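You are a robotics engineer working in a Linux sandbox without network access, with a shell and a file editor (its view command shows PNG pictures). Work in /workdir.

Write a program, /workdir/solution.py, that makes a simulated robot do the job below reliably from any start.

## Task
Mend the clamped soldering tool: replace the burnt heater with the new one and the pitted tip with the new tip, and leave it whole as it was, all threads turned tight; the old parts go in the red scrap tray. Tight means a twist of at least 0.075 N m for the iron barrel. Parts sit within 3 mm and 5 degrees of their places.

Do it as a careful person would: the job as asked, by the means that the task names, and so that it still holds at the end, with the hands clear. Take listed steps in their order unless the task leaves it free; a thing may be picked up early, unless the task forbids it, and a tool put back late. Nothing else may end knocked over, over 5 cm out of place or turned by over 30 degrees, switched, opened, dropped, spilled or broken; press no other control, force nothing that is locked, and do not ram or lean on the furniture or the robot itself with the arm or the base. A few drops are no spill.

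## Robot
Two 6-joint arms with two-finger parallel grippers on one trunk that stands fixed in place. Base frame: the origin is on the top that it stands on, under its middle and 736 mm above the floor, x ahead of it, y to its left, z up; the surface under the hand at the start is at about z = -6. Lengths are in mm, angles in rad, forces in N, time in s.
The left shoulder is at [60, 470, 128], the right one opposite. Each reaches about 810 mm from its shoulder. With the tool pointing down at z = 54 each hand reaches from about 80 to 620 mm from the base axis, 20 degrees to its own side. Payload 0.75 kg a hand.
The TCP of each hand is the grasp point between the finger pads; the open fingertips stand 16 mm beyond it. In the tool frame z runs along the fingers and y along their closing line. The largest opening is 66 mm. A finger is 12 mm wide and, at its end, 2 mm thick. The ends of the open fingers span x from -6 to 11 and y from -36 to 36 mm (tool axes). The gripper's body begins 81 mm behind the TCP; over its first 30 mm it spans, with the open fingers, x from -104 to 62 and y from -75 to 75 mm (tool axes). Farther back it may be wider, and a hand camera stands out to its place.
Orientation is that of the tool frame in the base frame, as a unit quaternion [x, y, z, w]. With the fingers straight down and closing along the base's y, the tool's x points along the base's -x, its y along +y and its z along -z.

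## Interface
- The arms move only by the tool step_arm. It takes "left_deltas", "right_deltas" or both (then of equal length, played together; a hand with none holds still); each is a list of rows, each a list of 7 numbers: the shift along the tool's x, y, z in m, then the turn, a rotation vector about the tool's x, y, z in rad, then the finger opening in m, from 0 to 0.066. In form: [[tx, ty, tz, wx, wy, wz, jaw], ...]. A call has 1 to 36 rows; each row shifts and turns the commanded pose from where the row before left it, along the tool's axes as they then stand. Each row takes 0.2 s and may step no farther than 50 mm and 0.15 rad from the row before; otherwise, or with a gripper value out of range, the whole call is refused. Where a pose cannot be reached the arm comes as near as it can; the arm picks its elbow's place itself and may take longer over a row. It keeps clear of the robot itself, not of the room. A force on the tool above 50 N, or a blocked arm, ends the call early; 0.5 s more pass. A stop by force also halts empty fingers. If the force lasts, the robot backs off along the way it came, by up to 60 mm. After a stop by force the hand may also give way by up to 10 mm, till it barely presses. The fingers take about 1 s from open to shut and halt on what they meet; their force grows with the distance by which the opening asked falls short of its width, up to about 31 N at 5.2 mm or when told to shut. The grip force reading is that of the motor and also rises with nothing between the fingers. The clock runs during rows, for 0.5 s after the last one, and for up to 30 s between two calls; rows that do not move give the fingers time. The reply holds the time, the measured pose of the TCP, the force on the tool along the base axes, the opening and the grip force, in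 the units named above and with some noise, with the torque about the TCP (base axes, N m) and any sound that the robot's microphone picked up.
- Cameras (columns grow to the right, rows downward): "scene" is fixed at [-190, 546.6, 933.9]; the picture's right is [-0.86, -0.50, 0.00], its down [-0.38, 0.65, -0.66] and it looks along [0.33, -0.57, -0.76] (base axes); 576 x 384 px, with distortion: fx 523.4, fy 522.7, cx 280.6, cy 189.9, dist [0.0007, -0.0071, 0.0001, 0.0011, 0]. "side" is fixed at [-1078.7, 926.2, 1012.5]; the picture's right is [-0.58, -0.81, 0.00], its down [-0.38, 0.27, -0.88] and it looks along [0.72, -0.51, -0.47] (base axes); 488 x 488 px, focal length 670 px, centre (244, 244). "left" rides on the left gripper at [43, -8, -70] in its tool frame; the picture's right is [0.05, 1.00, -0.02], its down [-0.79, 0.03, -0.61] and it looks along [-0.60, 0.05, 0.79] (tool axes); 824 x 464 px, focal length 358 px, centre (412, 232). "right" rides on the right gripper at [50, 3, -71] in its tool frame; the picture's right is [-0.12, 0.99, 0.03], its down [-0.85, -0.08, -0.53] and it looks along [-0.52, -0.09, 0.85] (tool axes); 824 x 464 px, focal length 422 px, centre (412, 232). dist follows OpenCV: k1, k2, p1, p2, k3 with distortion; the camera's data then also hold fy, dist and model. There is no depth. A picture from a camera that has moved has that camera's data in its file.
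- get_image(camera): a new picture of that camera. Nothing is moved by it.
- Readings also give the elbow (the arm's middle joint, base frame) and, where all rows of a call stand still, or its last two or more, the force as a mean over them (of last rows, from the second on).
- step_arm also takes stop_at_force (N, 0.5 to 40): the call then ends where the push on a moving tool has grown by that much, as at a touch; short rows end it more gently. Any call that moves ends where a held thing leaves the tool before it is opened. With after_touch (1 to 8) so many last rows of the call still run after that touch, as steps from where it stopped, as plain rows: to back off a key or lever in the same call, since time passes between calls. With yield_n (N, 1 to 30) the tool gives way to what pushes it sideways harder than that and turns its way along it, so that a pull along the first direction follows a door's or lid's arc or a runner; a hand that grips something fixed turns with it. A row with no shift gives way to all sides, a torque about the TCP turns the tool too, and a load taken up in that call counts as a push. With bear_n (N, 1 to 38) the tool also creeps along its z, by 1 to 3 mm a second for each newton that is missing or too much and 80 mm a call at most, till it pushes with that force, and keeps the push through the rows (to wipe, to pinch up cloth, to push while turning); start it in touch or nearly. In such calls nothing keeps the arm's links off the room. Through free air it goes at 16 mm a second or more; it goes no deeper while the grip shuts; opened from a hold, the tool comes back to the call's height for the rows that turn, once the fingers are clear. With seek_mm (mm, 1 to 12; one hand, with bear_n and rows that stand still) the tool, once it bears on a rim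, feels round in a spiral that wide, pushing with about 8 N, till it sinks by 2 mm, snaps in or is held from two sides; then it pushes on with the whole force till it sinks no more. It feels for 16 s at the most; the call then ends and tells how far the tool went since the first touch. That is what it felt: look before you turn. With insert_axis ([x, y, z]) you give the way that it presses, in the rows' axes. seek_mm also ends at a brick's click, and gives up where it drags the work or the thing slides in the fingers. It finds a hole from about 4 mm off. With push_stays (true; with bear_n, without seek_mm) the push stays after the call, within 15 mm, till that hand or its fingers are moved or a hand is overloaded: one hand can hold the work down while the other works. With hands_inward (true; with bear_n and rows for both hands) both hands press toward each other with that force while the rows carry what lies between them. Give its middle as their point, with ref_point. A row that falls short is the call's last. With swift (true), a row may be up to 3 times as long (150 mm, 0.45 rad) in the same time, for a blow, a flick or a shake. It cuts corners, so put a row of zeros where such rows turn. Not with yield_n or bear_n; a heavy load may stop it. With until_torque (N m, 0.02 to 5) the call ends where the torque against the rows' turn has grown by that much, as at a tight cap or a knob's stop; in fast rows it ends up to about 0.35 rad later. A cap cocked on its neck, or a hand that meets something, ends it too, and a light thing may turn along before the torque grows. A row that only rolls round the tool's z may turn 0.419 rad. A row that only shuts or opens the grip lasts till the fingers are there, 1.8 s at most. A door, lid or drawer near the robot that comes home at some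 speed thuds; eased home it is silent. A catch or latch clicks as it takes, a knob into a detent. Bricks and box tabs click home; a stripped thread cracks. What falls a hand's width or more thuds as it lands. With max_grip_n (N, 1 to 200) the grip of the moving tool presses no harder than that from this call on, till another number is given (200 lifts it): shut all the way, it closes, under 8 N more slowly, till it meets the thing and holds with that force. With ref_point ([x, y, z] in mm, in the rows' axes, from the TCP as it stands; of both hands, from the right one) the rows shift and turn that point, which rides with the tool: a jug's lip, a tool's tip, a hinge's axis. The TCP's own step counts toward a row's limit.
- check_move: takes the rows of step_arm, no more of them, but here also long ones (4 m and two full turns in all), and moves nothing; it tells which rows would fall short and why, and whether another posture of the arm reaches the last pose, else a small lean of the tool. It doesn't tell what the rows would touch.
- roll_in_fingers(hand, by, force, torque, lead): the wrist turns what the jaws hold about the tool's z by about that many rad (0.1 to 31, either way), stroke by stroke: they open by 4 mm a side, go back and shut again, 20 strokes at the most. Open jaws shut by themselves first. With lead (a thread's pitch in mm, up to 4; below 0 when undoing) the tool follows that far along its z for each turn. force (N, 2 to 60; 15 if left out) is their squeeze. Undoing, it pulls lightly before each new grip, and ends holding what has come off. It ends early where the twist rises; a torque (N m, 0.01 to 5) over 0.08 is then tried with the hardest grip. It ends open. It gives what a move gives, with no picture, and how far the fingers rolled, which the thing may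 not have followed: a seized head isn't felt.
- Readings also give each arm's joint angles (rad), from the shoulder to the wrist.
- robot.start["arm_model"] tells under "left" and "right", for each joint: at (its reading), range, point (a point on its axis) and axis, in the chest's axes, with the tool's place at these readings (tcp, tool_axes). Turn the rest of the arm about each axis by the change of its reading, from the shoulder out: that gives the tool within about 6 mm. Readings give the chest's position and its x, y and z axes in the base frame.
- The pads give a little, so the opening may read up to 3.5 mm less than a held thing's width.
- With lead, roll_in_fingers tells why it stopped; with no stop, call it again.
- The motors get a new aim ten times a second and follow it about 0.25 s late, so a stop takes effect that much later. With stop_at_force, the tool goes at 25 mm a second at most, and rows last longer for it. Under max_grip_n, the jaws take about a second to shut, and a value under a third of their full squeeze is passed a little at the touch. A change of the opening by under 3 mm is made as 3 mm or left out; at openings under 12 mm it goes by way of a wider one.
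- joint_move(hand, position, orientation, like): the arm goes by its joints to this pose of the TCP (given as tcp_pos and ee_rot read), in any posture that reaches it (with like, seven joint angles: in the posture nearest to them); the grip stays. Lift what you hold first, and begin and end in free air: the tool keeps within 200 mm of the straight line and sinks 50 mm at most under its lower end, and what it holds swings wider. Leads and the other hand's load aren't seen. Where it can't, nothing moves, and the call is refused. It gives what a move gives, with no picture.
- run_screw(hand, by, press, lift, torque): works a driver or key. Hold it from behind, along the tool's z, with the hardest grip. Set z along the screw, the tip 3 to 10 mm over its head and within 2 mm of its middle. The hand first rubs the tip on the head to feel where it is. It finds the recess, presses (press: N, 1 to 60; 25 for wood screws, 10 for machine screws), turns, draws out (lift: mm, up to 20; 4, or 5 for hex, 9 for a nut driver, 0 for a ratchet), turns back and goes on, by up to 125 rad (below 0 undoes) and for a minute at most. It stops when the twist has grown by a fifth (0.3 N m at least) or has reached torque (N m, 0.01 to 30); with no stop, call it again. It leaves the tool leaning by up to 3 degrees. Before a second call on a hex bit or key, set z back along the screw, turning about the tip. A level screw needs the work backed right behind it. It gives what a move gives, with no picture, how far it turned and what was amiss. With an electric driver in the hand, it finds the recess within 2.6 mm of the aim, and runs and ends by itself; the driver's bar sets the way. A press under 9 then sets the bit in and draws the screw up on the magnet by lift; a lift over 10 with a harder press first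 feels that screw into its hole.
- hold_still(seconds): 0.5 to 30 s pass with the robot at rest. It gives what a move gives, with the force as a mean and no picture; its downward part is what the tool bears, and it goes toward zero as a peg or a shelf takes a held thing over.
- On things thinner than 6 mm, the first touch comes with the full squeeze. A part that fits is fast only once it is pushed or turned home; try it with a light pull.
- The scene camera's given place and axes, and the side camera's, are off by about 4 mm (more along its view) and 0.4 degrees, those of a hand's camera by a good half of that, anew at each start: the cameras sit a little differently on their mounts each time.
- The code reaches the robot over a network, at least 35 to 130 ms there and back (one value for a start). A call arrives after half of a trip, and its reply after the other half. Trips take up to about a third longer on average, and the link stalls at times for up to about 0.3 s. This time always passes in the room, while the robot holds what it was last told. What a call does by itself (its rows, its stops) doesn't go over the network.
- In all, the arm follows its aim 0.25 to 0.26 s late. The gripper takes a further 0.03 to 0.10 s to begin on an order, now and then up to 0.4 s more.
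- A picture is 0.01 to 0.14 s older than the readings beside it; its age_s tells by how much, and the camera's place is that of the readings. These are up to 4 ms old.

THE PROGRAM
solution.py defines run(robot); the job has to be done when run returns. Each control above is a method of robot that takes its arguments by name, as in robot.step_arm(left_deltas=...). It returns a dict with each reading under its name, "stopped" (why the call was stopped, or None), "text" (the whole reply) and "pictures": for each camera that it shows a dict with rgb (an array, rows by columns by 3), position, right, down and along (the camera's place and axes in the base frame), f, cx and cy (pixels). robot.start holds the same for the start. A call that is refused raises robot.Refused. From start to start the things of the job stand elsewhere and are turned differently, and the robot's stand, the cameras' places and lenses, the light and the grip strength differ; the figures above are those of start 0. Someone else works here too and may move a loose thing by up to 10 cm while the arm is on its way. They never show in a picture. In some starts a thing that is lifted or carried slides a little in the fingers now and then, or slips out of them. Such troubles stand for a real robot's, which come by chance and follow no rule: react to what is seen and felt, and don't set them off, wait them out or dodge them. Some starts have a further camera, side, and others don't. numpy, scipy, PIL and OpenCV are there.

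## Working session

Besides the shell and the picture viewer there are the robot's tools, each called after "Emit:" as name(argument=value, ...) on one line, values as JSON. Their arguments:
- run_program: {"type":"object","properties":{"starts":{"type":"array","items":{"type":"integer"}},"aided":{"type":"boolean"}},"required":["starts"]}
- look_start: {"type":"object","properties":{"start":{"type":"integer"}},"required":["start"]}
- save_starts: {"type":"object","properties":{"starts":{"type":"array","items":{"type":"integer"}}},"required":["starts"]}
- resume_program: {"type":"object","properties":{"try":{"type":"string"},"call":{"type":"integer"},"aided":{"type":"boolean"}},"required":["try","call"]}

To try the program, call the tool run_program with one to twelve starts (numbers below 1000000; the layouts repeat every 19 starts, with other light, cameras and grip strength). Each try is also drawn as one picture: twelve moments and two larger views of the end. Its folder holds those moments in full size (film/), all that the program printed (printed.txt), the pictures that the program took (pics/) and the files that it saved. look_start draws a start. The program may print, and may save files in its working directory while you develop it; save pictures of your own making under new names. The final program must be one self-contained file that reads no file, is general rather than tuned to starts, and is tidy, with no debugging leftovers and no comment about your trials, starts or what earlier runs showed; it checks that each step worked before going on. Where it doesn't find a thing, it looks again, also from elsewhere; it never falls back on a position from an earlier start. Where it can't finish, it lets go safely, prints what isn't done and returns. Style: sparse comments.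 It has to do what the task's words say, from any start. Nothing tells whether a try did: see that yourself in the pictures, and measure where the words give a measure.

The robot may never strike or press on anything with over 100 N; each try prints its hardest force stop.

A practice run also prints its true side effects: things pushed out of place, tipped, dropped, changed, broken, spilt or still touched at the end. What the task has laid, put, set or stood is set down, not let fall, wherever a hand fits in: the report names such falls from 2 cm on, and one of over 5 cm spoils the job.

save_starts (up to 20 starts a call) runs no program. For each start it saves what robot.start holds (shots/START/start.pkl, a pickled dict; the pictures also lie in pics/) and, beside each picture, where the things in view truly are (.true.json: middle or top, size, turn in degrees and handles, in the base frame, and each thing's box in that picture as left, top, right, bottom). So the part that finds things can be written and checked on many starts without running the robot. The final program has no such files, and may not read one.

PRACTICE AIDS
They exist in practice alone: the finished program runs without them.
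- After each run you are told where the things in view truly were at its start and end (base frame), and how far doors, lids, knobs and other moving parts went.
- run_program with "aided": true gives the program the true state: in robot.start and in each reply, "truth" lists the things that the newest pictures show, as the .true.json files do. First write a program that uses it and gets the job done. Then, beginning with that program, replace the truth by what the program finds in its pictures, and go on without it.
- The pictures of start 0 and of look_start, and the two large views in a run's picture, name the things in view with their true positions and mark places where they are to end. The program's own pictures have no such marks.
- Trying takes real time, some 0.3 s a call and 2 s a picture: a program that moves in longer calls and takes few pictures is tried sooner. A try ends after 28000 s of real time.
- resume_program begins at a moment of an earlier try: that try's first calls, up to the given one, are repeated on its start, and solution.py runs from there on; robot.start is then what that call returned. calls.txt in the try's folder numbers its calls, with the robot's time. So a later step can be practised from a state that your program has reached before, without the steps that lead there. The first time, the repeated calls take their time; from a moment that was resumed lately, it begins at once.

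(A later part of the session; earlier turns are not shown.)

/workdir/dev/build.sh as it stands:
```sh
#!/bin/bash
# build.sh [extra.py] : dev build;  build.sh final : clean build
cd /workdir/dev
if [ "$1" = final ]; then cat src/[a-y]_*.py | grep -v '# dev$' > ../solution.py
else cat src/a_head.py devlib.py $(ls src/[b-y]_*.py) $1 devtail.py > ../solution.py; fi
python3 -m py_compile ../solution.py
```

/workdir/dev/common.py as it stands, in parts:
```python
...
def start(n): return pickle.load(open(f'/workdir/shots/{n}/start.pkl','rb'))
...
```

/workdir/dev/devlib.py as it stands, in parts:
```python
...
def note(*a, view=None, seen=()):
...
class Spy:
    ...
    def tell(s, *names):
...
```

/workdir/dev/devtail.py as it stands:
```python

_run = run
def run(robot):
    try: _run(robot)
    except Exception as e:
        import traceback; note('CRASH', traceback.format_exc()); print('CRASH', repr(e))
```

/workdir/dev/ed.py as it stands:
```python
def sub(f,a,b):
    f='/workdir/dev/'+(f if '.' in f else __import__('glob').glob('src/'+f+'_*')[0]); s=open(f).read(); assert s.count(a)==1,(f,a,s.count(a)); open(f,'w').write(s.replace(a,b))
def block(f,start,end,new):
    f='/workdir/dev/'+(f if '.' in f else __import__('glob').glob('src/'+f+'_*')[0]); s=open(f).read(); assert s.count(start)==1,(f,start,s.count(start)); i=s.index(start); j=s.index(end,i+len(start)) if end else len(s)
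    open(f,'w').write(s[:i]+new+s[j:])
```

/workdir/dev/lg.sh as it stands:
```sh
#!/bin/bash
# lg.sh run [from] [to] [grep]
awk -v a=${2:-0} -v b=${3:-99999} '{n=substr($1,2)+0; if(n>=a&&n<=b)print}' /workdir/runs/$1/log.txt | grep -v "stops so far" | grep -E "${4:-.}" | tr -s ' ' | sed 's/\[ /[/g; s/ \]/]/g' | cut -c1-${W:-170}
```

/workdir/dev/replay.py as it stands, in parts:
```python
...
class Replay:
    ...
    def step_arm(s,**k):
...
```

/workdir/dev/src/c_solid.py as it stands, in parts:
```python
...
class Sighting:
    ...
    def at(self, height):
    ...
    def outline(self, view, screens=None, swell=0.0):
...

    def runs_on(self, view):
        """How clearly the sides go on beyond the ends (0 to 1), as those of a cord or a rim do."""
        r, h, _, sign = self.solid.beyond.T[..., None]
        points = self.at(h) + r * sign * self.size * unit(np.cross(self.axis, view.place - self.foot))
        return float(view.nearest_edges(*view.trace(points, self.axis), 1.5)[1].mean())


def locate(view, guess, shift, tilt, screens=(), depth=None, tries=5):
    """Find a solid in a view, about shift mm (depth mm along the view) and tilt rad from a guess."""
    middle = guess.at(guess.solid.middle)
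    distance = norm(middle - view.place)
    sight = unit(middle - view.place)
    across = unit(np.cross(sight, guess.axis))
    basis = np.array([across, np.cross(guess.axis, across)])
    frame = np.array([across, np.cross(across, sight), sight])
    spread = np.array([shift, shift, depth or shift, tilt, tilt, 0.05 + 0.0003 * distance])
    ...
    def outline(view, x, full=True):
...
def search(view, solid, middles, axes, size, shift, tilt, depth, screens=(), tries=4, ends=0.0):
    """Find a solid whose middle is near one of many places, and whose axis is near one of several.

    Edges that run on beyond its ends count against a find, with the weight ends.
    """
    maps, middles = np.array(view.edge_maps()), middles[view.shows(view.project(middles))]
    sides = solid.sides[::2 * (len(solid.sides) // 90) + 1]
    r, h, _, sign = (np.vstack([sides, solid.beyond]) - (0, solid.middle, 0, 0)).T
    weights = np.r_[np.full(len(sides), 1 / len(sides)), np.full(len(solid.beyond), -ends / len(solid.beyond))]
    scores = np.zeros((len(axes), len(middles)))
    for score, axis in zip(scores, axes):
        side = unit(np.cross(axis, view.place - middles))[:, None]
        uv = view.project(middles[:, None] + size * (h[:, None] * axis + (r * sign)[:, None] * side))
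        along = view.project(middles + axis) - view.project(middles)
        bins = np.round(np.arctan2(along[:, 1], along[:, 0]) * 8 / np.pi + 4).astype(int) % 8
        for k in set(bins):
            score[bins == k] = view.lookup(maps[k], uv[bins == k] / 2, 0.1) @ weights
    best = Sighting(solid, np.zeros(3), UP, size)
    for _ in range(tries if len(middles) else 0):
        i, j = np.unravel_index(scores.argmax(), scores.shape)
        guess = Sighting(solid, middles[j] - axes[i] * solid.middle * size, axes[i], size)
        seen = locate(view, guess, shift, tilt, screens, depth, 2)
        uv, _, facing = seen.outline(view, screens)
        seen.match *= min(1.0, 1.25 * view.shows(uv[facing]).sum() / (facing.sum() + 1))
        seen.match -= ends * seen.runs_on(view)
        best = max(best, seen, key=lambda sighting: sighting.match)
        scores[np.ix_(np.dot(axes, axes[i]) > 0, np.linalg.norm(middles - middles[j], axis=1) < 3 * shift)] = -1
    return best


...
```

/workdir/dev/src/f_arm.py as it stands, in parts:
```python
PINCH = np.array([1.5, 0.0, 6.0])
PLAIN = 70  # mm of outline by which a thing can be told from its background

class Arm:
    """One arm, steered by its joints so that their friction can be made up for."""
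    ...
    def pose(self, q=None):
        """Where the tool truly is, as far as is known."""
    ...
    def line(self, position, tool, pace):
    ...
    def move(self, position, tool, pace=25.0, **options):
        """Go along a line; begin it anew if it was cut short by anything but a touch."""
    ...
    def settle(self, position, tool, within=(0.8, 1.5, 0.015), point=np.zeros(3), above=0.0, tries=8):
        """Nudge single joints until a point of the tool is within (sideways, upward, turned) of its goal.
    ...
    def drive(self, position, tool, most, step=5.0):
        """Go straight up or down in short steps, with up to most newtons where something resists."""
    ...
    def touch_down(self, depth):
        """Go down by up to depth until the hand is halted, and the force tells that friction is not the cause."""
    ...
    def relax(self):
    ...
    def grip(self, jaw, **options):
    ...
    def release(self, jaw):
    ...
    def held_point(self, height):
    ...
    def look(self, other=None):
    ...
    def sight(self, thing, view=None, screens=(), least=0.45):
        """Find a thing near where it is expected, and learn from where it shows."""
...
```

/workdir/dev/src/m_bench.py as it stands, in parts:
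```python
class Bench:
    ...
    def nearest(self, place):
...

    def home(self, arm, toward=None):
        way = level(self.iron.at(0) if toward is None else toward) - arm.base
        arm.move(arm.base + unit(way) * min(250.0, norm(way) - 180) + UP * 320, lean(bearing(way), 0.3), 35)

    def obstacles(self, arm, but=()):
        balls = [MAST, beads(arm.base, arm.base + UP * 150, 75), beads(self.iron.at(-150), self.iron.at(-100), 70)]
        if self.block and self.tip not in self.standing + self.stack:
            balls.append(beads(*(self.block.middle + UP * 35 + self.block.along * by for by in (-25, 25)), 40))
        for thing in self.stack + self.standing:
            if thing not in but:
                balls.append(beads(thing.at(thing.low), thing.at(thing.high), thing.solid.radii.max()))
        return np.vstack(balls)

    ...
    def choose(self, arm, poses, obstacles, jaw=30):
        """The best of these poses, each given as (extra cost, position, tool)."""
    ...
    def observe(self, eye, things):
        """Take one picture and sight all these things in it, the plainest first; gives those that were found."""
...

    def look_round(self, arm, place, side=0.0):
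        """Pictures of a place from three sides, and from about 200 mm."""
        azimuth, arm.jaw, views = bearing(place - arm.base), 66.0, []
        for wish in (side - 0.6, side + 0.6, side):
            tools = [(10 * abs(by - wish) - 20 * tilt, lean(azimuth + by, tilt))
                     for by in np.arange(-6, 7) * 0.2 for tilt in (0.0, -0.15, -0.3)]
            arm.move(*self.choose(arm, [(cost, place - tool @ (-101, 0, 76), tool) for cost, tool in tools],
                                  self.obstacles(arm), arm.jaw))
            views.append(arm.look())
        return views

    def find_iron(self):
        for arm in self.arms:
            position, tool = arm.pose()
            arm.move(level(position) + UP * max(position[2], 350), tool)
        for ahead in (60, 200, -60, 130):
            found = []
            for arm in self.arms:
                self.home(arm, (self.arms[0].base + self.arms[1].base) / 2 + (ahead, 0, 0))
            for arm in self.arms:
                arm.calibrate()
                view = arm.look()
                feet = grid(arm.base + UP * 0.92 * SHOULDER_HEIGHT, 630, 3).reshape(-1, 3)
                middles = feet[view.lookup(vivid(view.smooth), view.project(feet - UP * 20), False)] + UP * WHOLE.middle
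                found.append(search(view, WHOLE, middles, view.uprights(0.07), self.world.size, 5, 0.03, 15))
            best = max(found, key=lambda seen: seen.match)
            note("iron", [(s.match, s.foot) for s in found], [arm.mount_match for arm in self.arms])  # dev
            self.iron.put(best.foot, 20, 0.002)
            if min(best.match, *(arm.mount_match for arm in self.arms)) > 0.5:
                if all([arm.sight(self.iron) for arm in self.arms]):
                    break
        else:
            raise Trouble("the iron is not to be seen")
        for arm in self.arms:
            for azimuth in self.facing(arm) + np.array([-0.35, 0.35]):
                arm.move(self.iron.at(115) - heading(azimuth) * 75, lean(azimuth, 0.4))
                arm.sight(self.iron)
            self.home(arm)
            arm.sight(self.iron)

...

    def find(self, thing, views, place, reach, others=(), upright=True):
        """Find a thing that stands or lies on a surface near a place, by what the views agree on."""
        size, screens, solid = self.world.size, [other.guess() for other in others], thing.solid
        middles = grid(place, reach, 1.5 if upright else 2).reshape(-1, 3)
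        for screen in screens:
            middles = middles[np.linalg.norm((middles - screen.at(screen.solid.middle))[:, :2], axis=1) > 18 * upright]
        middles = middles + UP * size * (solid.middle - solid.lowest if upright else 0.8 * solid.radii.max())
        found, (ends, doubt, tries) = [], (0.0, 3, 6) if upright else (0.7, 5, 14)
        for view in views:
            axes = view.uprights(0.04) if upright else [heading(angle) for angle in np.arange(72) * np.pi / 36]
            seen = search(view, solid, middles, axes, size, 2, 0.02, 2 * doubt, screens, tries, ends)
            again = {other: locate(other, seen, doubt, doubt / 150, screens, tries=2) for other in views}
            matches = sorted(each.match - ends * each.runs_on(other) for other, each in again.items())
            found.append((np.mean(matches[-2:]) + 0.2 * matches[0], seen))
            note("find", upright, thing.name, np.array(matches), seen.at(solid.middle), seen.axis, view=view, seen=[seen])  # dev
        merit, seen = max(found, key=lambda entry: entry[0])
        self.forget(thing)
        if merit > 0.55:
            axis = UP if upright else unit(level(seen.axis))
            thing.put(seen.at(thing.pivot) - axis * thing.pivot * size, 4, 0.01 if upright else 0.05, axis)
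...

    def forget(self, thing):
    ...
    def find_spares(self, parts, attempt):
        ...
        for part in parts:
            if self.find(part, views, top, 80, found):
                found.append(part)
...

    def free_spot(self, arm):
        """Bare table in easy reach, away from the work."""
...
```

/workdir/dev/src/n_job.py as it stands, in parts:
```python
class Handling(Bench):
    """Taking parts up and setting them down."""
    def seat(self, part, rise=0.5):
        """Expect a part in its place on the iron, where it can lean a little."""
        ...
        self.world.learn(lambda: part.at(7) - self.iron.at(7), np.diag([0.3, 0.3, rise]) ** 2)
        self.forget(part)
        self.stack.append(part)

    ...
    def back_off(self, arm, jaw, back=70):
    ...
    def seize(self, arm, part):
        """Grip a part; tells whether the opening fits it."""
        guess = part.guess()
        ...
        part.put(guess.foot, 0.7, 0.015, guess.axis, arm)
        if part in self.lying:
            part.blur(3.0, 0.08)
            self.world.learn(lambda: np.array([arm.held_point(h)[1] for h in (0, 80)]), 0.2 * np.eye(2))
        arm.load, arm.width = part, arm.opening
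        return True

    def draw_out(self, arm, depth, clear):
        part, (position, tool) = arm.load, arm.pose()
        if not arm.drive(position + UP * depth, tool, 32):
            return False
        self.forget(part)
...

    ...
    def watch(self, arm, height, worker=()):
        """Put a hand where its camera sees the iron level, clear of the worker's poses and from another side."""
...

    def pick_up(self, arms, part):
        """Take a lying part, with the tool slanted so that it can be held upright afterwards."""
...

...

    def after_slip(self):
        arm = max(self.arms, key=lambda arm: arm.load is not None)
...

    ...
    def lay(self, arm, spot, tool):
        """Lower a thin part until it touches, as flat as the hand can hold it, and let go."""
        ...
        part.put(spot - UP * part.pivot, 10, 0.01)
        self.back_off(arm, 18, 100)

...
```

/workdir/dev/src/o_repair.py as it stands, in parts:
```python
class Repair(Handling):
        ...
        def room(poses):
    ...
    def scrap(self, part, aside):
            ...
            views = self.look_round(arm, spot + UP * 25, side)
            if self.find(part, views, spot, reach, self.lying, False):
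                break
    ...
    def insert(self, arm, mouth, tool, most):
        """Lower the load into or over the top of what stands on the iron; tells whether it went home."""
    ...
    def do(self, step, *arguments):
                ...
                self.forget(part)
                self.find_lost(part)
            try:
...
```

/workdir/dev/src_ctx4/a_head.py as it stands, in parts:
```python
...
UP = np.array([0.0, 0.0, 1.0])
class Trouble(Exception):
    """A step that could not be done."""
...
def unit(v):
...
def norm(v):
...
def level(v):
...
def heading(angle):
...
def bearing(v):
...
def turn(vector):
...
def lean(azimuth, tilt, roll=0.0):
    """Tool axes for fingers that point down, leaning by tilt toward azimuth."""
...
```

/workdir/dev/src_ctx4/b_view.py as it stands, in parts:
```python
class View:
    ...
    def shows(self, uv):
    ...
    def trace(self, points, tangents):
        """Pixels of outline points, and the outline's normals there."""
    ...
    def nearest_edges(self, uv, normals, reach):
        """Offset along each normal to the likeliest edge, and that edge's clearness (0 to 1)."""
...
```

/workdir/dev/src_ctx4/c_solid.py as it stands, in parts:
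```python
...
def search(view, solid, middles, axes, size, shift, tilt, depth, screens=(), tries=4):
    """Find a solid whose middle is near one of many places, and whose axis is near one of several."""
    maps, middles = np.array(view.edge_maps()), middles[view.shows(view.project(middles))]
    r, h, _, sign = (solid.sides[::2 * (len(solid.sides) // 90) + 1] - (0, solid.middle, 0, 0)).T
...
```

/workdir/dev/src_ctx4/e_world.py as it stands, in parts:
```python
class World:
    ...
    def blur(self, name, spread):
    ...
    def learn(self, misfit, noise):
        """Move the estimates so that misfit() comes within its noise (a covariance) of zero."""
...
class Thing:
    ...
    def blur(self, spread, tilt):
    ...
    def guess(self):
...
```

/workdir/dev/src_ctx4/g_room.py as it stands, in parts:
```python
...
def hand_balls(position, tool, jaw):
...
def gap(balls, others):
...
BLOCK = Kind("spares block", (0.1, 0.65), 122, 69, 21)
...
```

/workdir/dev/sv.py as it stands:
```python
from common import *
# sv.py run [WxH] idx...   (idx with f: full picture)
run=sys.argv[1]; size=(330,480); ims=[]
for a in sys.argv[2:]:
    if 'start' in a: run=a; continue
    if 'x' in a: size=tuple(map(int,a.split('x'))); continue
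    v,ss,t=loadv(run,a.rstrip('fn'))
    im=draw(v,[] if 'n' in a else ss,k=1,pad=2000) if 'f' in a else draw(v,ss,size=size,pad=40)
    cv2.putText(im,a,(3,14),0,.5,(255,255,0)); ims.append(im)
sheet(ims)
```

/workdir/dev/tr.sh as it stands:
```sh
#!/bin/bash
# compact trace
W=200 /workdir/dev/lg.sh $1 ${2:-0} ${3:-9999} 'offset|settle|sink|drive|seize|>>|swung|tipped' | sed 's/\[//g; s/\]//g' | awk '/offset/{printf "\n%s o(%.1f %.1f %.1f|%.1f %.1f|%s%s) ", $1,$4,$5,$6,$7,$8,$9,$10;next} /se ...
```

```bash
cd /workdir/dev; W=130 ./lg.sh 029_start72 170 222 'find False|truth|sight' | awk '{ if ($3!="find" || $8+0>0.45) print }' | head -20; V=$(W=200 ./lg.sh 029_start72 212 212 'find False' | grep -o 'v[0-9]*' | tr -d v | head -3); python3 sv.py 029_start72 400x300 $V || rm m0.png
```

```text
#191 275s find False barrel [0.34 0.37 0.56] [157.83 -43.81 6.17] [-0.18 0.98 0.01] [v98]
#191 275s find False barrel [0.33 0.38 0.52] [154.2 -47.99 10.23] [-0.27 0.96 0.01] [v99]
#191 275s find False barrel [0.35 0.4 0.56] [154.61 -47.37 10.81] [-0.23 0.97 0.02] [v100]
#212 352s find False barrel [0.54 0.55 0.59] [121.76 -160.11 7.56] [1. 0.06 -0.03] [v107]
#212 352s find False barrel [0.54 0.55 0.6] [122.24 -159.87 8.18] [1. 0.05 -0.03] [v108]
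#212 352s find False barrel [0.46 0.5 0.51] [120.21 -157.51 11.8] [1. 0.08 0.] [v109]
#212 352s truth barrel 153,-50,-1 t83 y-74| 
#215 374s sight right barrel 0.3 284 [-14.61 9.63 -29.32] [57.18 3.64] [13.48 13.23 12.21] 0.875 [v110]
#215 374s sight right barrel 0.3 284 [-14.61 9.63 -29.32] [57.18 3.64] [13.48 13.23 12.21] 0.875 [v111]
#217 377s sight right barrel 0.3 258 [1.81 10.79 -36.85] [57.12 4.42] [13.15 13.15 12.12] 0.875 [v112]
#217 377s sight right barrel 0.3 258 [1.81 10.79 -36.85] [57.12 4.42] [13.15 13.15 12.12] 0.875 [v113]
#219 382s sight right barrel 0.28 277 [0.85 10.2 -28.94] [57.13 4.13] [13.01 13.11 12.07] 0.875 [v114]
#219 382s sight right barrel 0.28 277 [0.85 10.2 -28.94] [57.13 4.13] [13.01 13.11 12.07] 0.875 [v115]
```

View /workdir/dev/m0.png

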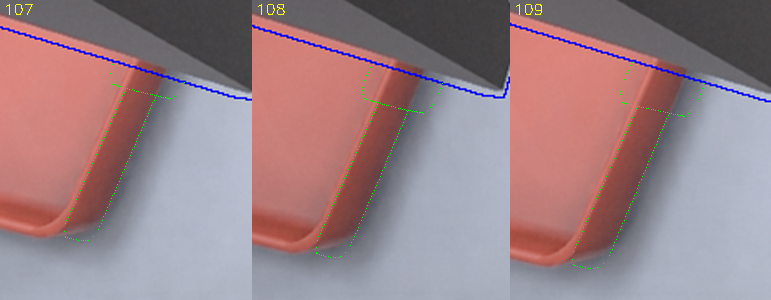

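```bash
cd /workdir/dev; cat > /tmp/e.py <<'EOF'
import sys; sys.path.insert(0,'/workdir/dev')
from ed import *
block('c','    def runs_on(','def locate(','''    def rating(self, view, screens, ends):
        """The match, less for what is out of sight and, by the weight ends, for sides that run on like a cord's."""
        uv, _, facing = self.outline(view, screens)
        r, h, _, sign = self.solid.beyond.T[..., None]
        points = self.at(h) + r * sign * self.size * unit(np.cross(self.axis, view.place - self.foot))
        running_on = view.nearest_edges(*view.trace(points, self.axis), 1.5)[1].mean()
        return self.match * min(1.0, 1.25 * view.shows(uv[facing]).sum() / (facing.sum() + 1)) - ends * running_on


''')
block('c','''    """Find a solid whose middle is near one of many places''','    maps, middles =','''    """Find a solid whose middle is near one of many places, and whose axis is near one of several."""
''')
block('c','''        uv, _, facing = seen.outline(view, screens)
        seen.match *=''','        best = max(best, seen','''        seen.match = seen.rating(view, screens, ends)
''')
block('m','            again = {other','            found.append((np.mean','''            matches = sorted(locate(other, seen, doubt, doubt / 150, screens, tries=2).rating(other, screens, ends)
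                             for other in views)
''')
block('m','    def look_round(','    def find_iron','''    def travel(self, arm, position, tool):
        """Move a hand, over the top if the straight way is not clear."""
        obstacles, (start, axes), top = self.obstacles(arm), arm.pose(), self.iron.at(130)[2]
        rooms = [gap(hand_balls(*arm.pose(q), arm.jaw), obstacles) for q in [arm.q] + arm.line(position, tool, 15)]
        if min(rooms) < min(15, rooms[0], rooms[-1]) - 3:
            arm.move(level(start) + UP * max(start[2], top), axes)
            self.home(arm)
            arm.move(level(position) + UP * max(position[2], top), tool)
        arm.move(position, tool)

    def look_round(self, arm, place, side=0.0):
        """Pictures of a place from three sides, and from about 200 mm if there is room."""
        azimuth, arm.jaw, views = bearing(place - arm.base), 66.0, []
        for wish in (side - 0.6, side + 0.6, side):
            tools = [(10 * abs(by - wish) - 20 * tilt, lean(azimuth + by, tilt))
                     for by in np.arange(-6, 7) * 0.2 for tilt in (0.0, -0.15, -0.3)]
            poses = [(cost + 0.4 * back, place - tool @ (-101 - back, 0, 76 + back), tool)
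                     for cost, tool in tools for back in (0, 70, 140)]
            self.travel(arm, *self.choose(arm, poses, self.obstacles(arm), arm.jaw))
            views.append(arm.look())
        return views

''')
sub('m','self.tip not in self.standing + self.stack:','self.tip not in self.standing + self.lying + self.stack:')
block('n','''        if part in self.lying:
            part.blur(3.0''','''    def draw_out''','''        arm.load, arm.width = part, arm.opening
        if part in self.lying:
            part.blur(3.0, 0.08)
            self.world.learn(lambda: np.array([arm.held_point(h)[1] for h in (0, 80)]), 0.2 * np.eye(2))
        return True

''')
block('n','    def pick_up(','    def after_slip','''    def pinch(self, arm, part, height, tool):
        """Take a lying part with the fingertips."""
        arm.jaw = 66.0
        arm.move(level(part.at(height)) + UP * self.iron.at(140)[2], lean(bearing(-tool[:, 0]), 0))
        for _ in range(3):
            for above in (90, 50, 25):
                arm.move(part.at(height) + UP * above - tool @ FINGERTIPS, tool, 15)
                seen = self.observe(arm, [part])
                arm.jaw = 30.0
            if not seen:
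                break
            arm.settle(part.at(height) + UP * 18, tool, (1.5, 4, 0.03), FINGERTIPS, tries=4)
            arm.touch_down(38)
            arm.relax()
            if self.seize(arm, part) and self.draw_out(arm, 0, 260):
                return True
            arm.release(50)
        arm.move(arm.pose()[0] + UP * 240, lean(bearing(-tool[:, 0]), 0))
        self.home(arm)
        return False

    def pick_up(self, arms, part):
        """Take a lying part so that it can be held upright; if there is no room for that, lay it elsewhere first."""
        height = min(max(part.grip, 45), 66)
        for _ in range(4):
            azimuth = bearing(part.guess().axis)
            grips = [(arm, by, tilt) for arm in arms for by in (0, np.pi) for tilt in (-0.6, -0.3, 0, 0.3, 0.6)]
            costs = {(arm, by, tilt): self.cost(arm, part.at(height) + UP * 12, lean(azimuth + by, tilt),
                                                self.obstacles(arm), 30) for arm, by, tilt in grips}
            arm, by, tilt = min(grips, key=lambda grip: costs[grip] + (25 + abs(grip[2])) * (grip[1:] != (0, -0.6)))
            note("pick", arm.name, by, tilt, costs[arm, by, tilt])  # dev
            if costs[arm, by, tilt] > 60:
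                break
            if not self.pinch(arm, part, height, lean(azimuth + by, tilt)):
                self.find_lost(part)
            elif (by, tilt) == (0, -0.6):
                return arm
            else:
                spot = self.free_spot(arm)
                poses = [(0, spot + UP * 15, lean(bearing(spot - arm.base) + side, tilt)) for side in (-1.5, 1.5)]
                self.lay(arm, spot, self.choose(arm, poses, self.obstacles(arm))[1])
                self.find_lost(part)
            if part not in self.lying:
                break
        raise Trouble(f"the {part.name} could not be picked up")

    def find_lost(self, part):
        """Find a part that has slipped: back on the iron, or standing or lying about."""
        self.forget(part)
        place = level(part.at(part.pivot)) + UP * self.table
        if norm(level(place - self.iron.at(0))) < 25:
            eye = self.nearest(place)
            self.watch(eye, 60)
            self.seat(part, 8)
            there = eye.sight(part, screens=self.stack[:-1], least=0.6)
            self.home(eye)
            if there:
                return
            self.forget(part)
        top = place + UP * BLOCK.top * (norm(level(place - self.block.middle)) < 70)
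        for spot in [place] + [place + 190 * heading(np.pi * i / 3) for i in range(6)]:
            ways = [(spot, 130, False)] + [(top, 50, True), (top, 70, False)] * (spot is place)
            for arm in sorted(self.arms, key=lambda arm: norm(spot - arm.base)):
                if 200 < norm(spot - arm.base) < 600:
                    views = self.look_round(arm, spot + UP * 40)
                    self.home(arm)
                    if any(self.find(part, views, *way, self.standing + self.lying) for way in ways):
                        return
        raise Trouble(f"the {part.name} has slipped and is not to be seen")

''')
sub('m','def find(self, thing, views, place, reach, others=(), upright=True):','def find(self, thing, views, place, reach, upright=True, others=()):')
sub('m','self.find(part, views, top, 80, found)','self.find(part, views, top, 80, True, found)')
sub('o','self.find(part, views, spot, reach, self.lying, False)','self.find(part, views, spot, reach, False, self.lying)')
sub('o','''                self.forget(part)
                self.find_lost''','''                self.find_lost''')
sub('f','PLAIN = 70','FINGERTIPS = np.array([0.0, 0.0, 13.0])\nPLAIN = 70')
sub('n','self.back_off(arm, 18, 100)','self.back_off(arm, arm.opening + 14, 100)')
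block('m','    def home(self','    def obstacles','''    def home(self, arm, toward=None):
        way = level(self.iron.at(0) if toward is None else toward) - arm.base
        arm.move(arm.base + unit(way) * min(250.0, norm(way) - 180) + UP * 320, lean(bearing(way), 0.3), 35)

''')
EOF
python3 /tmp/e.py; cat > h1.py <<'EOF'


_DROP = {'barrel': 20, 'new tip': 35, 'new heater': 25}
def _drop(self, arm):
    note('HACKDROP', arm.load.name); _DROP.pop(arm.load.name)
    for jaw in (arm.opening + 8, 0):
        self.robot.step_arm(**{arm.name + '_deltas': [[0.0] * 6 + [jaw / 1000]] * 3})
    arm.grip(0)
_do = Handling.draw_out
def _d(self, arm, depth, clear):
    if arm.load.name in _DROP:
        p, t = arm.pose(); arm.drive(p + UP * depth, t, 32); arm.move(p + UP * _DROP[arm.load.name] + t[:, 1] * 6, t @ turn([0, .35, 0]), 10); _drop(self, arm)
    return _do(self, arm, depth, clear)
Handling.draw_out = _d
_fl = Handling.find_lost
def _f(self, part):
    try: _fl(self, part); note('FOUND', part.name, part.at(part.pivot), part in self.lying)
    finally: self.robot.tell(part.name)
Handling.find_lost = _f
EOF
./build.sh h1.py
```

```text
(no output)
```

Emit:
run_program(starts=[68,72], aided=true)

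```text
start 68: the program ran to its end; ended at 915 s after 682 calls; force stops 0; side effects: none; picture: runs/030_start68/film.png
truly, at the start (base frame, mm): new tip middle [198.0, 117.0, 42.0], turned -97.0 degrees; new heater middle [209.0, 179.0, 44.0], turned -100.0 degrees; iron barrel middle [152.0, 0.0, 175.0], turned -95.0 degrees; red scrap tray top [85.0, -215.0, 4.0], turned -95.0 degrees; soldering iron leaflet middle [438.0, 114.0, 131.0], turned -93.0 degrees; unplugged cord middle [223.0, -212.0, 5.0]; spares block middle [197.0, 154.0, 15.0], turned -100.0 degrees; loose mains plug middle [367.0, -403.0, 8.0], turned -57.0 degrees; red scrap tray middle [85.0, -215.0, 11.0], turned -95.0 degrees
truly, at the end (base frame, mm): new tip middle [153.0, 0.0, 203.0], turned -88.0 degrees; new heater middle [153.0, 0.0, 172.0], turned 106.0 degrees; iron barrel middle [152.0, 0.0, 175.0], turned -133.0 degrees; burnt heater middle [93.0, -212.0, 8.0], turned 172.0 degrees; pitted tip middle [78.0, -208.0, 7.0], turned -7.0 degrees; red scrap tray top [79.0, -215.0, 4.0], turned -94.0 degrees; red scrap tray middle [79.0, -215.0, 11.0], turned -94.0 degrees; unplugged cord middle [223.0, -212.0, 5.0]; spares block middle [197.0, 153.0, 15.0], turned -100.0 degrees; soldering iron leaflet middle [439.0, 115.0, 131.0], turned -93.0 degrees; loose mains plug middle [367.0, -403.0, 8.0], turned -57.0 degrees
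The iron is mended.

start 72: the program ran to its end; ended at 977 s after 710 calls; force stops 0; side effects: none; picture: runs/030_start72/film.png
truly, at the start (base frame, mm): new tip middle [136.0, 103.0, 39.0], turned -79.0 degrees; new heater middle [114.0, 157.0, 41.0], turned -80.0 degrees; iron barrel middle [134.0, -7.0, 165.0], turned -85.0 degrees; red scrap tray top [103.0, -231.0, 3.0], turned -85.0 degrees; unplugged cord middle [225.0, -204.0, 4.0]; soldering iron leaflet middle [332.0, 199.0, 142.0], turned -87.0 degrees; loose mains plug middle [379.0, -370.0, 7.0], turned -46.0 degrees; red scrap tray middle [103.0, -231.0, 10.0], turned -85.0 degrees
truly, at the end (base frame, mm): new tip middle [134.0, -7.0, 193.0], turned -156.0 degrees; iron barrel middle [134.0, -7.0, 165.0], turned 144.0 degrees; burnt heater middle [112.0, -228.0, 7.0], turned -4.0 degrees; pitted tip middle [93.0, -224.0, 6.0], turned -11.0 degrees; red scrap tray top [97.0, -229.0, 3.0], turned -85.0 degrees; red scrap tray middle [97.0, -229.0, 10.0], turned -85.0 degrees; spares block middle [118.0, 134.0, 14.0], turned -82.0 degrees; soldering iron leaflet middle [332.0, 199.0, 142.0], turned -87.0 degrees; unplugged cord middle [225.0, -204.0, 4.0]; loose mains plug middle [379.0, -370.0, 7.0], turned -46.0 degrees
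The iron is mended.
```

```bash
cd /workdir/dev; cat > hk.sh <<'EOF'
#!/bin/bash
for d in /workdir/runs/$1*; do r=$(basename $d); echo "== $r"; W=${W:-100} /workdir/dev/lg.sh $r ${2:-0} ${3:-9999} 'HACK|FOUND|pick |seize|>>|TROUBLE|CRASH|swung' | grep -v "heard: pop\|heard: snap" | sed 's/step_arm None//' | awk '{k=$3 $4 $5 $6; if(k!=p)print; p=k}'; grep -A30 CRASH $d/log.txt | tail -4; done
EOF
chmod +x hk.sh; ./hk.sh 030
```

```text
== 030_start68
#195 235s seize pitted tip 5.1 
#238 297s seize burnt heater 2.7 
#286 367s seize new heater 2.7 
#289 372s HACKDROP new heater 
#305 394s FOUND new heater [323.16 157.94 -2.71] True 
#305 394s pick left 0 -0.6 29.739 
#325 429s seize new heater 2.7 
#387 499s seize new tip 5.4 
#392 507s HACKDROP new tip 
#408 529s FOUND new tip [212.28 76.38 4.64] True 
#408 529s pick left 0 0.3 30.561 
#424 565s seize new tip 5.1 
#449 606s FOUND new tip [74.7 214.18 -8.31] True 
#449 606s pick left 0 -0.6 0.012 
#467 646s seize new tip 5.1 
#523 706s seize barrel 22.4 
#524 708s HACKDROP barrel 
#541 733s FOUND barrel [279.89 -204.3 29.96] False 
#553 759s seize barrel 22.4 
#662 893s >> step_arm stopped in row 7 (right hand): the torque grew by the amount asked; the comman
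== 030_start72
#173 217s seize pitted tip 4.8 
#216 279s seize burnt heater 2.2 
#262 346s seize new heater 2.6 
#267 354s HACKDROP new heater 
#283 376s FOUND new heater [138.81 121.57 10.46] True 
#283 376s pick left 0 0.3 46.053 
#298 403s seize new heater 2.2 
#320 441s FOUND new heater [-14.12 226.72 -3.04] True 
#320 441s pick left 0 -0.6 0.009 
#337 474s seize new heater 2.6 
#408 556s seize new tip 5.1 
#416 566s HACKDROP new tip 
#432 589s FOUND new tip [193.81 96.65 -2.26] True 
#432 589s pick left 0 0.3 22.348 
#447 623s seize new tip 4.8 
#451 631s swung 0.475 [-0.96 -0.05 -0.28] [v196]
#467 658s FOUND new tip [-12.21 240.38 7.64] True 
#467 658s pick left 0 -0.6 0.009 
#487 699s seize new tip 4.8 
#552 768s seize barrel 21.4 
#553 771s HACKDROP barrel 
#570 795s FOUND barrel [298.95 -216.91 27.05] False 
#579 819s seize barrel 21.4 
#675 944s >> step_arm stopped in row 13 (right hand): the torque grew by the amount asked; the comma
```

```bash
cd /workdir/dev; cat > h2.py <<'EOF'


_DROP = {'barrel': 45, 'pitted tip': 16, 'burnt heater': 0, 'new tip': 0}
def _drop(self, arm):
    note('HACKDROP', arm.load.name); _DROP.pop(arm.load.name)
    for jaw in (arm.opening + 8, 0):
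        self.robot.step_arm(**{arm.name + '_deltas': [[0.0] * 6 + [jaw / 1000]] * 3})
    arm.grip(0)
_do = Handling.draw_out
def _d(self, arm, depth, clear):
    n = arm.load.name
    if _DROP.get(n):
        p, t = arm.pose(); arm.move(p + UP * _DROP[n], t @ turn([0, .6 * (n == 'barrel'), 0]), 5); _drop(self, arm)
    return _do(self, arm, depth, clear)
Handling.draw_out = _d
_lp = Arm.look_past_load
def _l(self):
    if self.load and self.load.name == 'burnt heater' and self.load.name in _DROP: _drop(self, self)
    return _lp(self)
Arm.look_past_load = _l
_sk = Arm.sink
def _s(self, depth):
    r = _sk(self, depth)
    if self.load.name == 'new tip' and self.load.name in _DROP: _drop(self, self)
    return r
Arm.sink = _s
_fl = Handling.find_lost
def _f(self, part):
    try: _fl(self, part); note('FOUND', part.name, part.at(part.pivot), part in self.lying, part in self.stack)
    finally: self.robot.tell(part.name)
Handling.find_lost = _f
EOF
./build.sh h2.py
```

```text
(no output)
```

Emit:
run_program(starts=[67,69,74], aided=true)

```text
start 67: the program ran to its end; ended at 602 s after 341 calls; force stops 0; side effects: burnt heater was dropped, not set down; picture: runs/031_start67/film.png
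truly, at the start (base frame, mm): new tip middle [259.0, 216.0, 32.0], turned -128.0 degrees; new heater middle [289.0, 246.0, 35.0], turned -124.0 degrees; iron barrel middle [158.0, 10.0, 163.0], turned -94.0 degrees; red scrap tray top [91.0, -205.0, -5.0], turned -94.0 degrees; loose mains plug middle [335.0, -423.0, -1.0], turned -92.0 degrees; spares block middle [267.0, 228.0, 7.0], turned -124.0 degrees; soldering iron leaflet middle [482.0, -19.0, 121.0], turned -95.0 degrees; unplugged cord middle [261.0, -185.0, -4.0]
truly, at the end (base frame, mm): new tip middle [259.0, 216.0, 32.0], turned -128.0 degrees; new heater middle [289.0, 246.0, 35.0], turned -124.0 degrees; iron barrel middle [108.0, 211.0, 27.0], turned 132.0 degrees; burnt heater middle [91.0, -249.0, 7.0], turned 173.0 degrees; pitted tip middle [74.0, -197.0, -2.0], turned -5.0 degrees; red scrap tray top [91.0, -205.0, -5.0], turned -94.0 degrees; red scrap tray middle [91.0, -205.0, 2.0], turned -94.0 degrees; spares block middle [267.0, 228.0, 7.0], turned -124.0 degrees; unplugged cord middle [261.0, -185.0, -4.0]; loose mains plug middle [335.0, -423.0, -1.0], turned -92.0 degrees
Not done: scrapping the burnt heater, fitting the new heater, fitting the new tip, screwing on the barrel (the burnt heater has slipped and is not to be seen).

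start 69: the program ran to its end; ended at 765 s after 589 calls; force stops 0; side effects: burnt heater was dropped, not set down; picture: runs/031_start69/film.png
truly, at the start (base frame, mm): new tip middle [259.0, -150.0, 36.0], turned -91.0 degrees; new heater middle [270.0, -207.0, 39.0], turned 87.0 degrees; iron barrel middle [120.0, -63.0, 165.0], turned 89.0 degrees; red scrap tray top [175.0, 156.0, -1.0], turned 89.0 degrees; spares block middle [278.0, -180.0, 11.0], turned 87.0 degrees
truly, at the end (base frame, mm): new tip middle [-18.0, 180.0, -1.0], turned 161.0 degrees; new heater middle [122.0, -64.0, 163.0], turned 83.0 degrees; iron barrel middle [96.0, -230.0, 31.0], turned -61.0 degrees; burnt heater middle [207.0, 139.0, 4.0], turned -8.0 degrees; pitted tip middle [187.0, 164.0, 3.0], turned 21.0 degrees; red scrap tray top [169.0, 155.0, -1.0], turned 89.0 degrees; unplugged cord middle [55.0, 148.0, 1.0]; red scrap tray middle [169.0, 155.0, 6.0], turned 89.0 degrees; loose mains plug middle [-71.0, 350.0, 4.0], turned 125.0 degrees; spares block middle [279.0, -179.0, 11.0], turned 88.0 degrees; soldering iron leaflet middle [-198.0, -134.0, 121.0], turned 80.0 degrees
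Not done: fitting the new tip, screwing on the barrel (the new tip does not go in).

start 74: the program ran to its end; ended at 991 s after 708 calls; force stops 0; side effects: none; picture: runs/031_start74/film.png
truly, at the start (base frame, mm): new tip middle [105.0, 122.0, 39.0], turned -105.0 degrees; new heater middle [75.0, 174.0, 41.0], turned -74.0 degrees; iron barrel middle [184.0, 57.0, 177.0], turned -89.0 degrees; red scrap tray top [138.0, -164.0, -1.0], turned -89.0 degrees; soldering iron leaflet middle [493.0, 51.0, 135.0], turned -87.0 degrees; unplugged cord middle [271.0, -144.0, 0.0]; red scrap tray middle [138.0, -164.0, 6.0], turned -89.0 degrees; spares block middle [75.0, 144.0, 11.0], turned -74.0 degrees; loose mains plug middle [432.0, -309.0, 3.0], turned -57.0 degrees
truly, at the end (base frame, mm): new tip middle [184.0, 57.0, 207.0], turned -116.0 degrees; new heater middle [184.0, 57.0, 175.0], turned -87.0 degrees; iron barrel middle [184.0, 57.0, 177.0], turned -45.0 degrees; burnt heater middle [165.0, -175.0, 12.0], turned 41.0 degrees; pitted tip middle [122.0, -157.0, 2.0], turned -13.0 degrees; red scrap tray top [138.0, -164.0, -1.0], turned -89.0 degrees; red scrap tray middle [138.0, -164.0, 6.0], turned -89.0 degrees; spares block middle [76.0, 148.0, 11.0], turned -75.0 degrees; unplugged cord middle [271.0, -144.0, 0.0]
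The iron is mended.
```

```bash
cd /workdir/dev; ./hk.sh 031; ./tr.sh 031_start69 395 9999 | cut -c1-230 | head -24; V=$(W=200 ./lg.sh 031_start67 0 9999 'find False burnt' | grep -o 'v[0-9]*' | tr -d v | head -1); python3 sv.py 031_start67 ${V}f || rm m0.png
```

```text
== 031_start67
#168 219s seize pitted tip 5.0 
#169 221s HACKDROP pitted tip 
#191 250s swung 0.916 [-0.77 -0. -0.64] [v100]
#222 302s seize burnt heater 2.5 
#244 331s seize burnt heater 2.8 
#255 348s HACKDROP burnt heater 
#256 350s >>  ['heard: thud'] 
#333 580s TROUBLE the burnt heater has slipped and is not to be seen 
== 031_start69
#201 267s seize pitted tip 4.9 
#202 269s HACKDROP pitted tip 
#217 288s swung 0.86 [-0.71 -0. -0.71] [v109]
#225 299s swung 0.897 [-0.71 -0. -0.71] [v112]
#255 351s seize burnt heater 2.4 
#268 372s HACKDROP burnt heater 
#269 374s >>  ['heard: thud'] 
#284 397s FOUND burnt heater [210.56 139.79 -0.63] True False 
#297 431s seize new heater 2.4 
#360 505s seize new tip 5.2 
#407 555s HACKDROP new tip 
#421 576s FOUND new tip [121.26 -65. 184.37] False True 
#430 587s seize new tip 5.2 
#574 737s TROUBLE the new tip does not go in 
== 031_start74
#175 219s seize pitted tip 5.4 
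#176 220s HACKDROP pitted tip 
#223 292s seize burnt heater 2.6 
#234 309s HACKDROP burnt heater 
#235 311s >>  ['heard: thud'] 
#260 368s FOUND burnt heater [173.56 -178.83 1.41] True False 
#278 405s seize new heater 3.0 
#354 491s seize new tip 5.6 
#393 534s HACKDROP new tip 
#407 554s FOUND new tip [187.69 62.19 204.22] False True 
#416 564s seize new tip 5.6 
#474 627s seize barrel 23.4 
#475 633s HACKDROP barrel 
#491 658s FOUND barrel [278.93 232.59 2.25] True False 
#491 658s pick left 0 0 0.0 
#511 698s seize barrel 7.2 
#535 741s FOUND barrel [198.21 246.16 -0.45] True False 
#535 741s pick left 0 -0.6 0.011 
#557 786s seize barrel 8.6 
#588 834s seize barrel 22.9 
#688 969s >> step_arm stopped in row 7 (left hand): the torque grew by the amount asked; the command
s8 
#400 o(0.0 1.6 70.6|0.3 1.1|3,2) s6 sink8/9 d0:0(-0,2) s1 s0 {#430 587s seize new tip 5.2 } d0:2(-0,0) d0:3(0,-1) d0:0(-0,-0) d4:1(-1,-1) d4:3(0,-1) d4:1(1,0) d4:4(0,-1) d4:6(2,-1) 
#447 o(3.0 38.8 88.6|-0.6 0.1|2,2) 
#451 o(-1.0 2.0 75.0|-0.6 0.6|3,2) s8 
#462 o(1.1 0.8 70.2|-0.2 0.1|3,2) s0 sink4/9 sink0/5 
#467 o(4.1 -3.2 65.6|-0.2 -0.4|2,2) d0:3(1,-0) d0:4(-1,-1) d0:2(3,-1) d0:-2(-1,-1) d4:6(2,-1) 
#476 o(3.7 -0.6 68.7|-0.2 -0.8|2,2) s8 
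#487 o(1.1 0.7 69.0|0.1 -1.5|2,2) s0 sink3/8 sink0/4 
#492 o(2.2 -1.1 65.6|0.2 -2.0|2,2) d0:-0(0,-1) d4:-0(1,-1) d0:0(1,-0) d4:0(3,0) 
#499 o(2.5 -0.7 65.5|0.1 0.2|2,2) d0:5(2,0) d0:5(-1,-1) 
#505 o(0.2 0.0 74.4|-0.2 -0.4|2,2) s1 
#509 o(1.1 0.7 71.4|-0.2 -1.1|2,2) s0 sink7/10 sink0/3 
#514 o(2.5 -1.2 65.5|-0.2 -1.7|2,2) d0:5(1,0) d0:5(-0,-0) 
#520 o(3.2 0.6 75.0|-0.1 -0.0|2,2) s7 
#530 o(1.4 0.7 70.7|0.2 -0.9|2,2) s0 sink6/9 sink0/3 
#535 o(3.9 -1.6 64.4|0.1 -1.3|2,2) d0:7(1,-0) d0:5(0,-0) 
#541 o(1.4 0.5 76.1|0.0 -0.0|2,2) s3 
#547 o(1.5 0.8 72.1|-0.2 -0.6|2,2) s0 sink8/11 sink0/3 
#552 o(3.9 -1.4 64.7|-0.6 -0.9|2,2) d0:6(1,-1) d0:5(-0,-1) 
#558 o(-0.7 -0.7 74.6|-0.1 -0.1|2,2) s6 
#567 o(1.0 -0.0 69.8|0.1 -0.8|2,2) s0 sink5/8 sink-0/3 
#572 o(3.7 -1.8 64.4|0.1 -1.1|2,2) d0:7(2,1) d0:7(1,-1) d0:15(0,-1) d0:3(1,0) d0:1(1,-1) 
```

View /workdir/dev/m0.png

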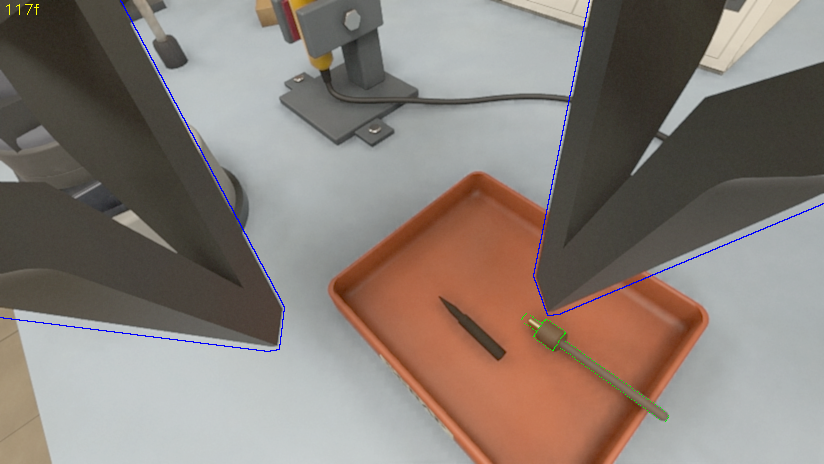

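```bash
cd /workdir/dev; W=125 ./lg.sh 031_start69 545 552 'sight|sink|settle'; W=100 ./lg.sh 031_start69 438 446 choose; V=$(W=200 ./lg.sh 031_start69 545 551 'sight.*new tip' | grep -o 'v[0-9]*' | tr -d v | head -5); python3 sv.py 031_start69 300x420 $V || rm m0.png
```

```text
#545 707s sight left new tip 0.81 73 [-0.05 0.24 0.08] [-0.06 -0.85] [0.26 0.61 0.9] 0.895 [v333]
#546 707s sight right new heater 0.42 165 [2.61 1.28 -1.03] [3.34 -1.14] [0.41 0.52 0.96] 0.895 [v334]
#546 707s sight right iron 0.6 175 [0.87 1.54 -1.] [-0.55 0.] [0.39 0.54 0.98] 0.895 [v335]
#546 707s sight right new tip 0.75 69 [2.6 3.6 0.68] [-0.1 -0.45] [1.13 1.81 1.66] 0.895 [v336]
#546 707s sight right new heater 0.43 165 [2.4 0.95 -0.89] [3.53 -1.13] [0.24 0.43 0.92] 0.895 [v337]
#547 707s sight left new tip 0.81 73 [-0.05 0.22 0.07] [-0.06 -0.72] [0.12 0.35 0.8] 0.895 [v338]
#547 707s sight left new heater 0.58 35 [-0.37 0.72 1.13] [1.63 0.05] [0.96 0.84 1.22] 0.895 [v339]
#547 707s settle left 0 [-0.4 -0.07 -1.71 -0.59 0.15 0.21] 
#548 711s sink 10.686 7.793 [0. 4.8 2.7 0.13 -0.02 0.] 
#549 712s sink 2.846 0.122 [-1.2 3.4 2. 0.1 -0.03 0.03] 
#550 712s sight left new tip 0.81 64 [-0.02 0.11 0.01] [-0.56 -1.38] [0.26 0.62 0.91] 0.895 [v340]
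#551 712s sight right new heater 0.44 154 [2.92 2.59 -1.71] [3.32 -1.2] [0.41 0.52 0.95] 0.895 [v341]
#551 712s sight right iron 0.6 175 [0.91 1.59 -1.12] [-0.51 0.03] [0.39 0.54 0.98] 0.895 [v342]
#551 712s sight right new tip 0.8 63 [1.67 2.76 0.92] [-0.63 -0.89] [1.24 2.14 1.66] 0.895 [v343]
#551 712s sight right new heater 0.44 155 [2.1 1.15 -1.08] [3.31 -1.2] [0.24 0.43 0.91] 0.895 [v344]
#552 712s sight left new tip 0.79 66 [-0.05 0.31 0.11] [-0.54 -1.13] [0.13 0.35 0.81] 0.895 [v345]
#552 712s sight left new heater 0.68 42 [-0.54 -0.45 0.54] [1.12 -0.14] [0.93 0.82 1.18] 0.895 [v346]
#441 602s choose left 0.0 0.009 [121.22 -65.53 217.44] [0.09 -0.76 -0.65] 
#441 602s choose right 10.211 0.005 [79.43 -133.73 193.2] [0.37 0.61 -0.7] 
```

View /workdir/dev/m0.png

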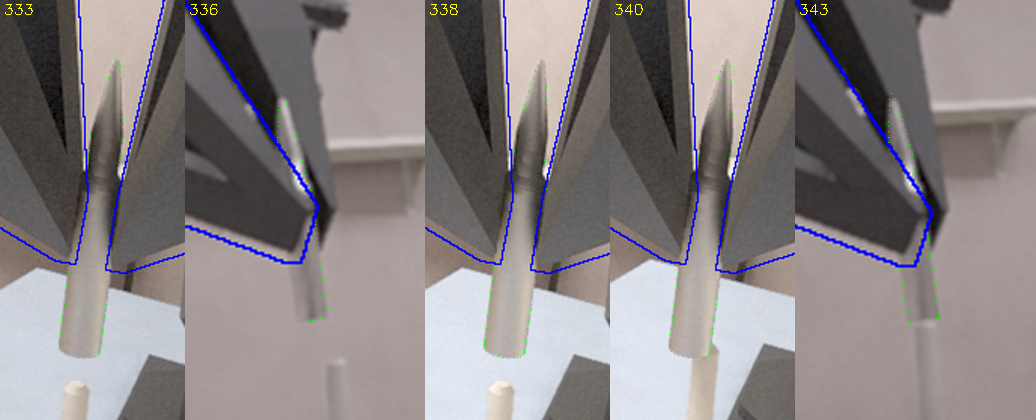

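```bash
cd /workdir/dev; cat > st.py <<'EOF'
import re,glob,sys
import numpy as np
for d in sorted(sum((glob.glob(f'/workdir/runs/{p}*') for p in sys.argv[1:]),[])):
    step=0; sinks=[0]*7; last=''; T=[0]; M={}; extra=[]
    for l in open(d+'/log.txt'):
        w=l.replace('[',' ').replace(']',' ').split()
        if len(w)<3 or w[0][0]!='#': continue
        if w[2]=='STEP': step+=1; T.append(int(w[1][:-1]))
        if w[2]=='sink' and last!='sink': sinks[step]+=1
        if w[2]=='sight' and step==4 and w[5]=='heater': M.setdefault(w[3][0],[]).append(float(w[6]))
        if w[2]=='strokes': extra.append('str%s'%w[3])
        if w[2]=='loose': extra.append('lo%.0f'%float(w[3]))
        if w[2]=='tipped': extra.append('tp%+.2f'%(float(w[3])-float(w[4])))
        if w[2]=='fitted': extra.append('f%.1f'%float(w[3]))
        if w[2]=='gap': extra.append('gap%.1f%s%s'%(float(w[3]),w[4][0],w[5][0]))
        if w[2]=='scrapped': extra.append('sc'+w[3][0])
        if w[2] in('SLIPPED','TROUBLE','CRASH','swung'): extra.append(w[2])
        if w[2]=='>>' and not any(k in l for k in('pop','snap','torque grew')): extra.append('>>'+('F' if 'force' in l else 'R' if 'reach' in l else 'thud' if 'thud' in l else '?'))
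        last=w[2]
    print(d.split('/')[-1].replace('_start','/'),*np.diff(T),'| tries',*sinks[3:5],'| rod',*['%s%.2f'%(k,np.median(v)) for k,v in M.items()],'|',*extra[:16])
EOF
python3 st.py 027 028 030 024 021
```

```text
Traceback (most recent call last):
  File "/workdir/dev/st.py", line 15, in <module>
    if w[2]=='gap': extra.append('gap%.1f%s%s'%(float(w[3]),w[4][0],w[5][0]))
                                                                    ~^^^
IndexError: list index out of range
```

```bash
cd /workdir/dev; python3 st.py 027 028 030
```

```text
027/52 251 75 64 84 74 174 | tries 2 1 | rod r0.85 l0.74 | lo11 str8 tp+0.13 scT scT f-0.1 f0.0 gap-0.7TT
027/60 197 69 67 75 79 182 | tries 1 1 | rod r0.75 l0.74 | lo14 str6 tp+0.15 scT scT f-0.0 f-0.3 gap-0.4TT
027/65 211 73 60 97 72 168 | tries 1 1 | rod r0.74 l0.74 | lo14 str7 tp+0.17 scT scT f0.3 f0.1 gap-0.1TT
028/66 215 68 65 72 80 204 | tries 1 1 | rod r0.82 l0.72 | lo11 str7 tp+0.10 scT scT f-0.2 f0.0 gap-0.1TT
028/67 217 67 66 92 84 204 | tries 1 1 | rod r0.75 l0.72 | lo13 str6 tp+0.15 scT scT f-0.2 f-0.2 gap-0.6TT
028/68 | tries 0 0 | rod | lo14 str7 tp+0.13 TROUBLE
028/69 276 72 72 71 86 197 | tries 1 1 | rod l0.78 r0.71 | lo5 lo12 str8 tp+0.06 scT scT f0.4 f0.5 gap-0.1TT
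028/70 244 73 63 77 86 192 | tries 1 1 | rod r0.74 l0.78 | lo11 str7 tp+0.12 scT scT f-0.2 f-1.9 gap-0.2TT
028/71 245 67 63 88 80 216 | tries 2 1 | rod r0.83 l0.79 | lo13 str8 tp+0.17 scT scT f-0.0 f1.0 gap0.0TT
028/72 210 66 56 67 79 176 | tries 1 1 | rod r0.56 l0.73 | lo11 str7 tp+0.13 scT scT f0.6 f0.4 gap-0.1TT
028/73 214 66 58 65 79 170 | tries 1 1 | rod r0.83 l0.70 | lo12 str7 tp+0.16 scT >>R >>R scT f-0.2 f-0.2 gap-0.4TT
028/74 212 69 67 88 82 200 | tries 1 1 | rod r0.55 l0.81 | lo17 str6 tp+0.14 scT scT f-0.0 f0.2 gap-0.2TT
028/75 215 72 65 82 89 217 | tries 1 1 | rod r0.79 l0.71 | lo13 str7 tp+0.04 >>R >>R scT >>R >>R >>R scT f-0.2 swung swung f-0.1 gap-0.3TT
030/68 228 62 55 135 215 220 | tries 1 1 | rod r0.74 l0.81 | lo13 str7 tp+0.14 scT scT SLIPPED f-0.1 SLIPPED f-0.9 SLIPPED gap-0.4TT
030/72 205 66 55 203 227 221 | tries 1 1 | rod r0.84 l0.37 | lo11 str7 tp+0.15 scT scT SLIPPED f-0.3 SLIPPED swung f-0.2 SLIPPED gap-0.2TT
```

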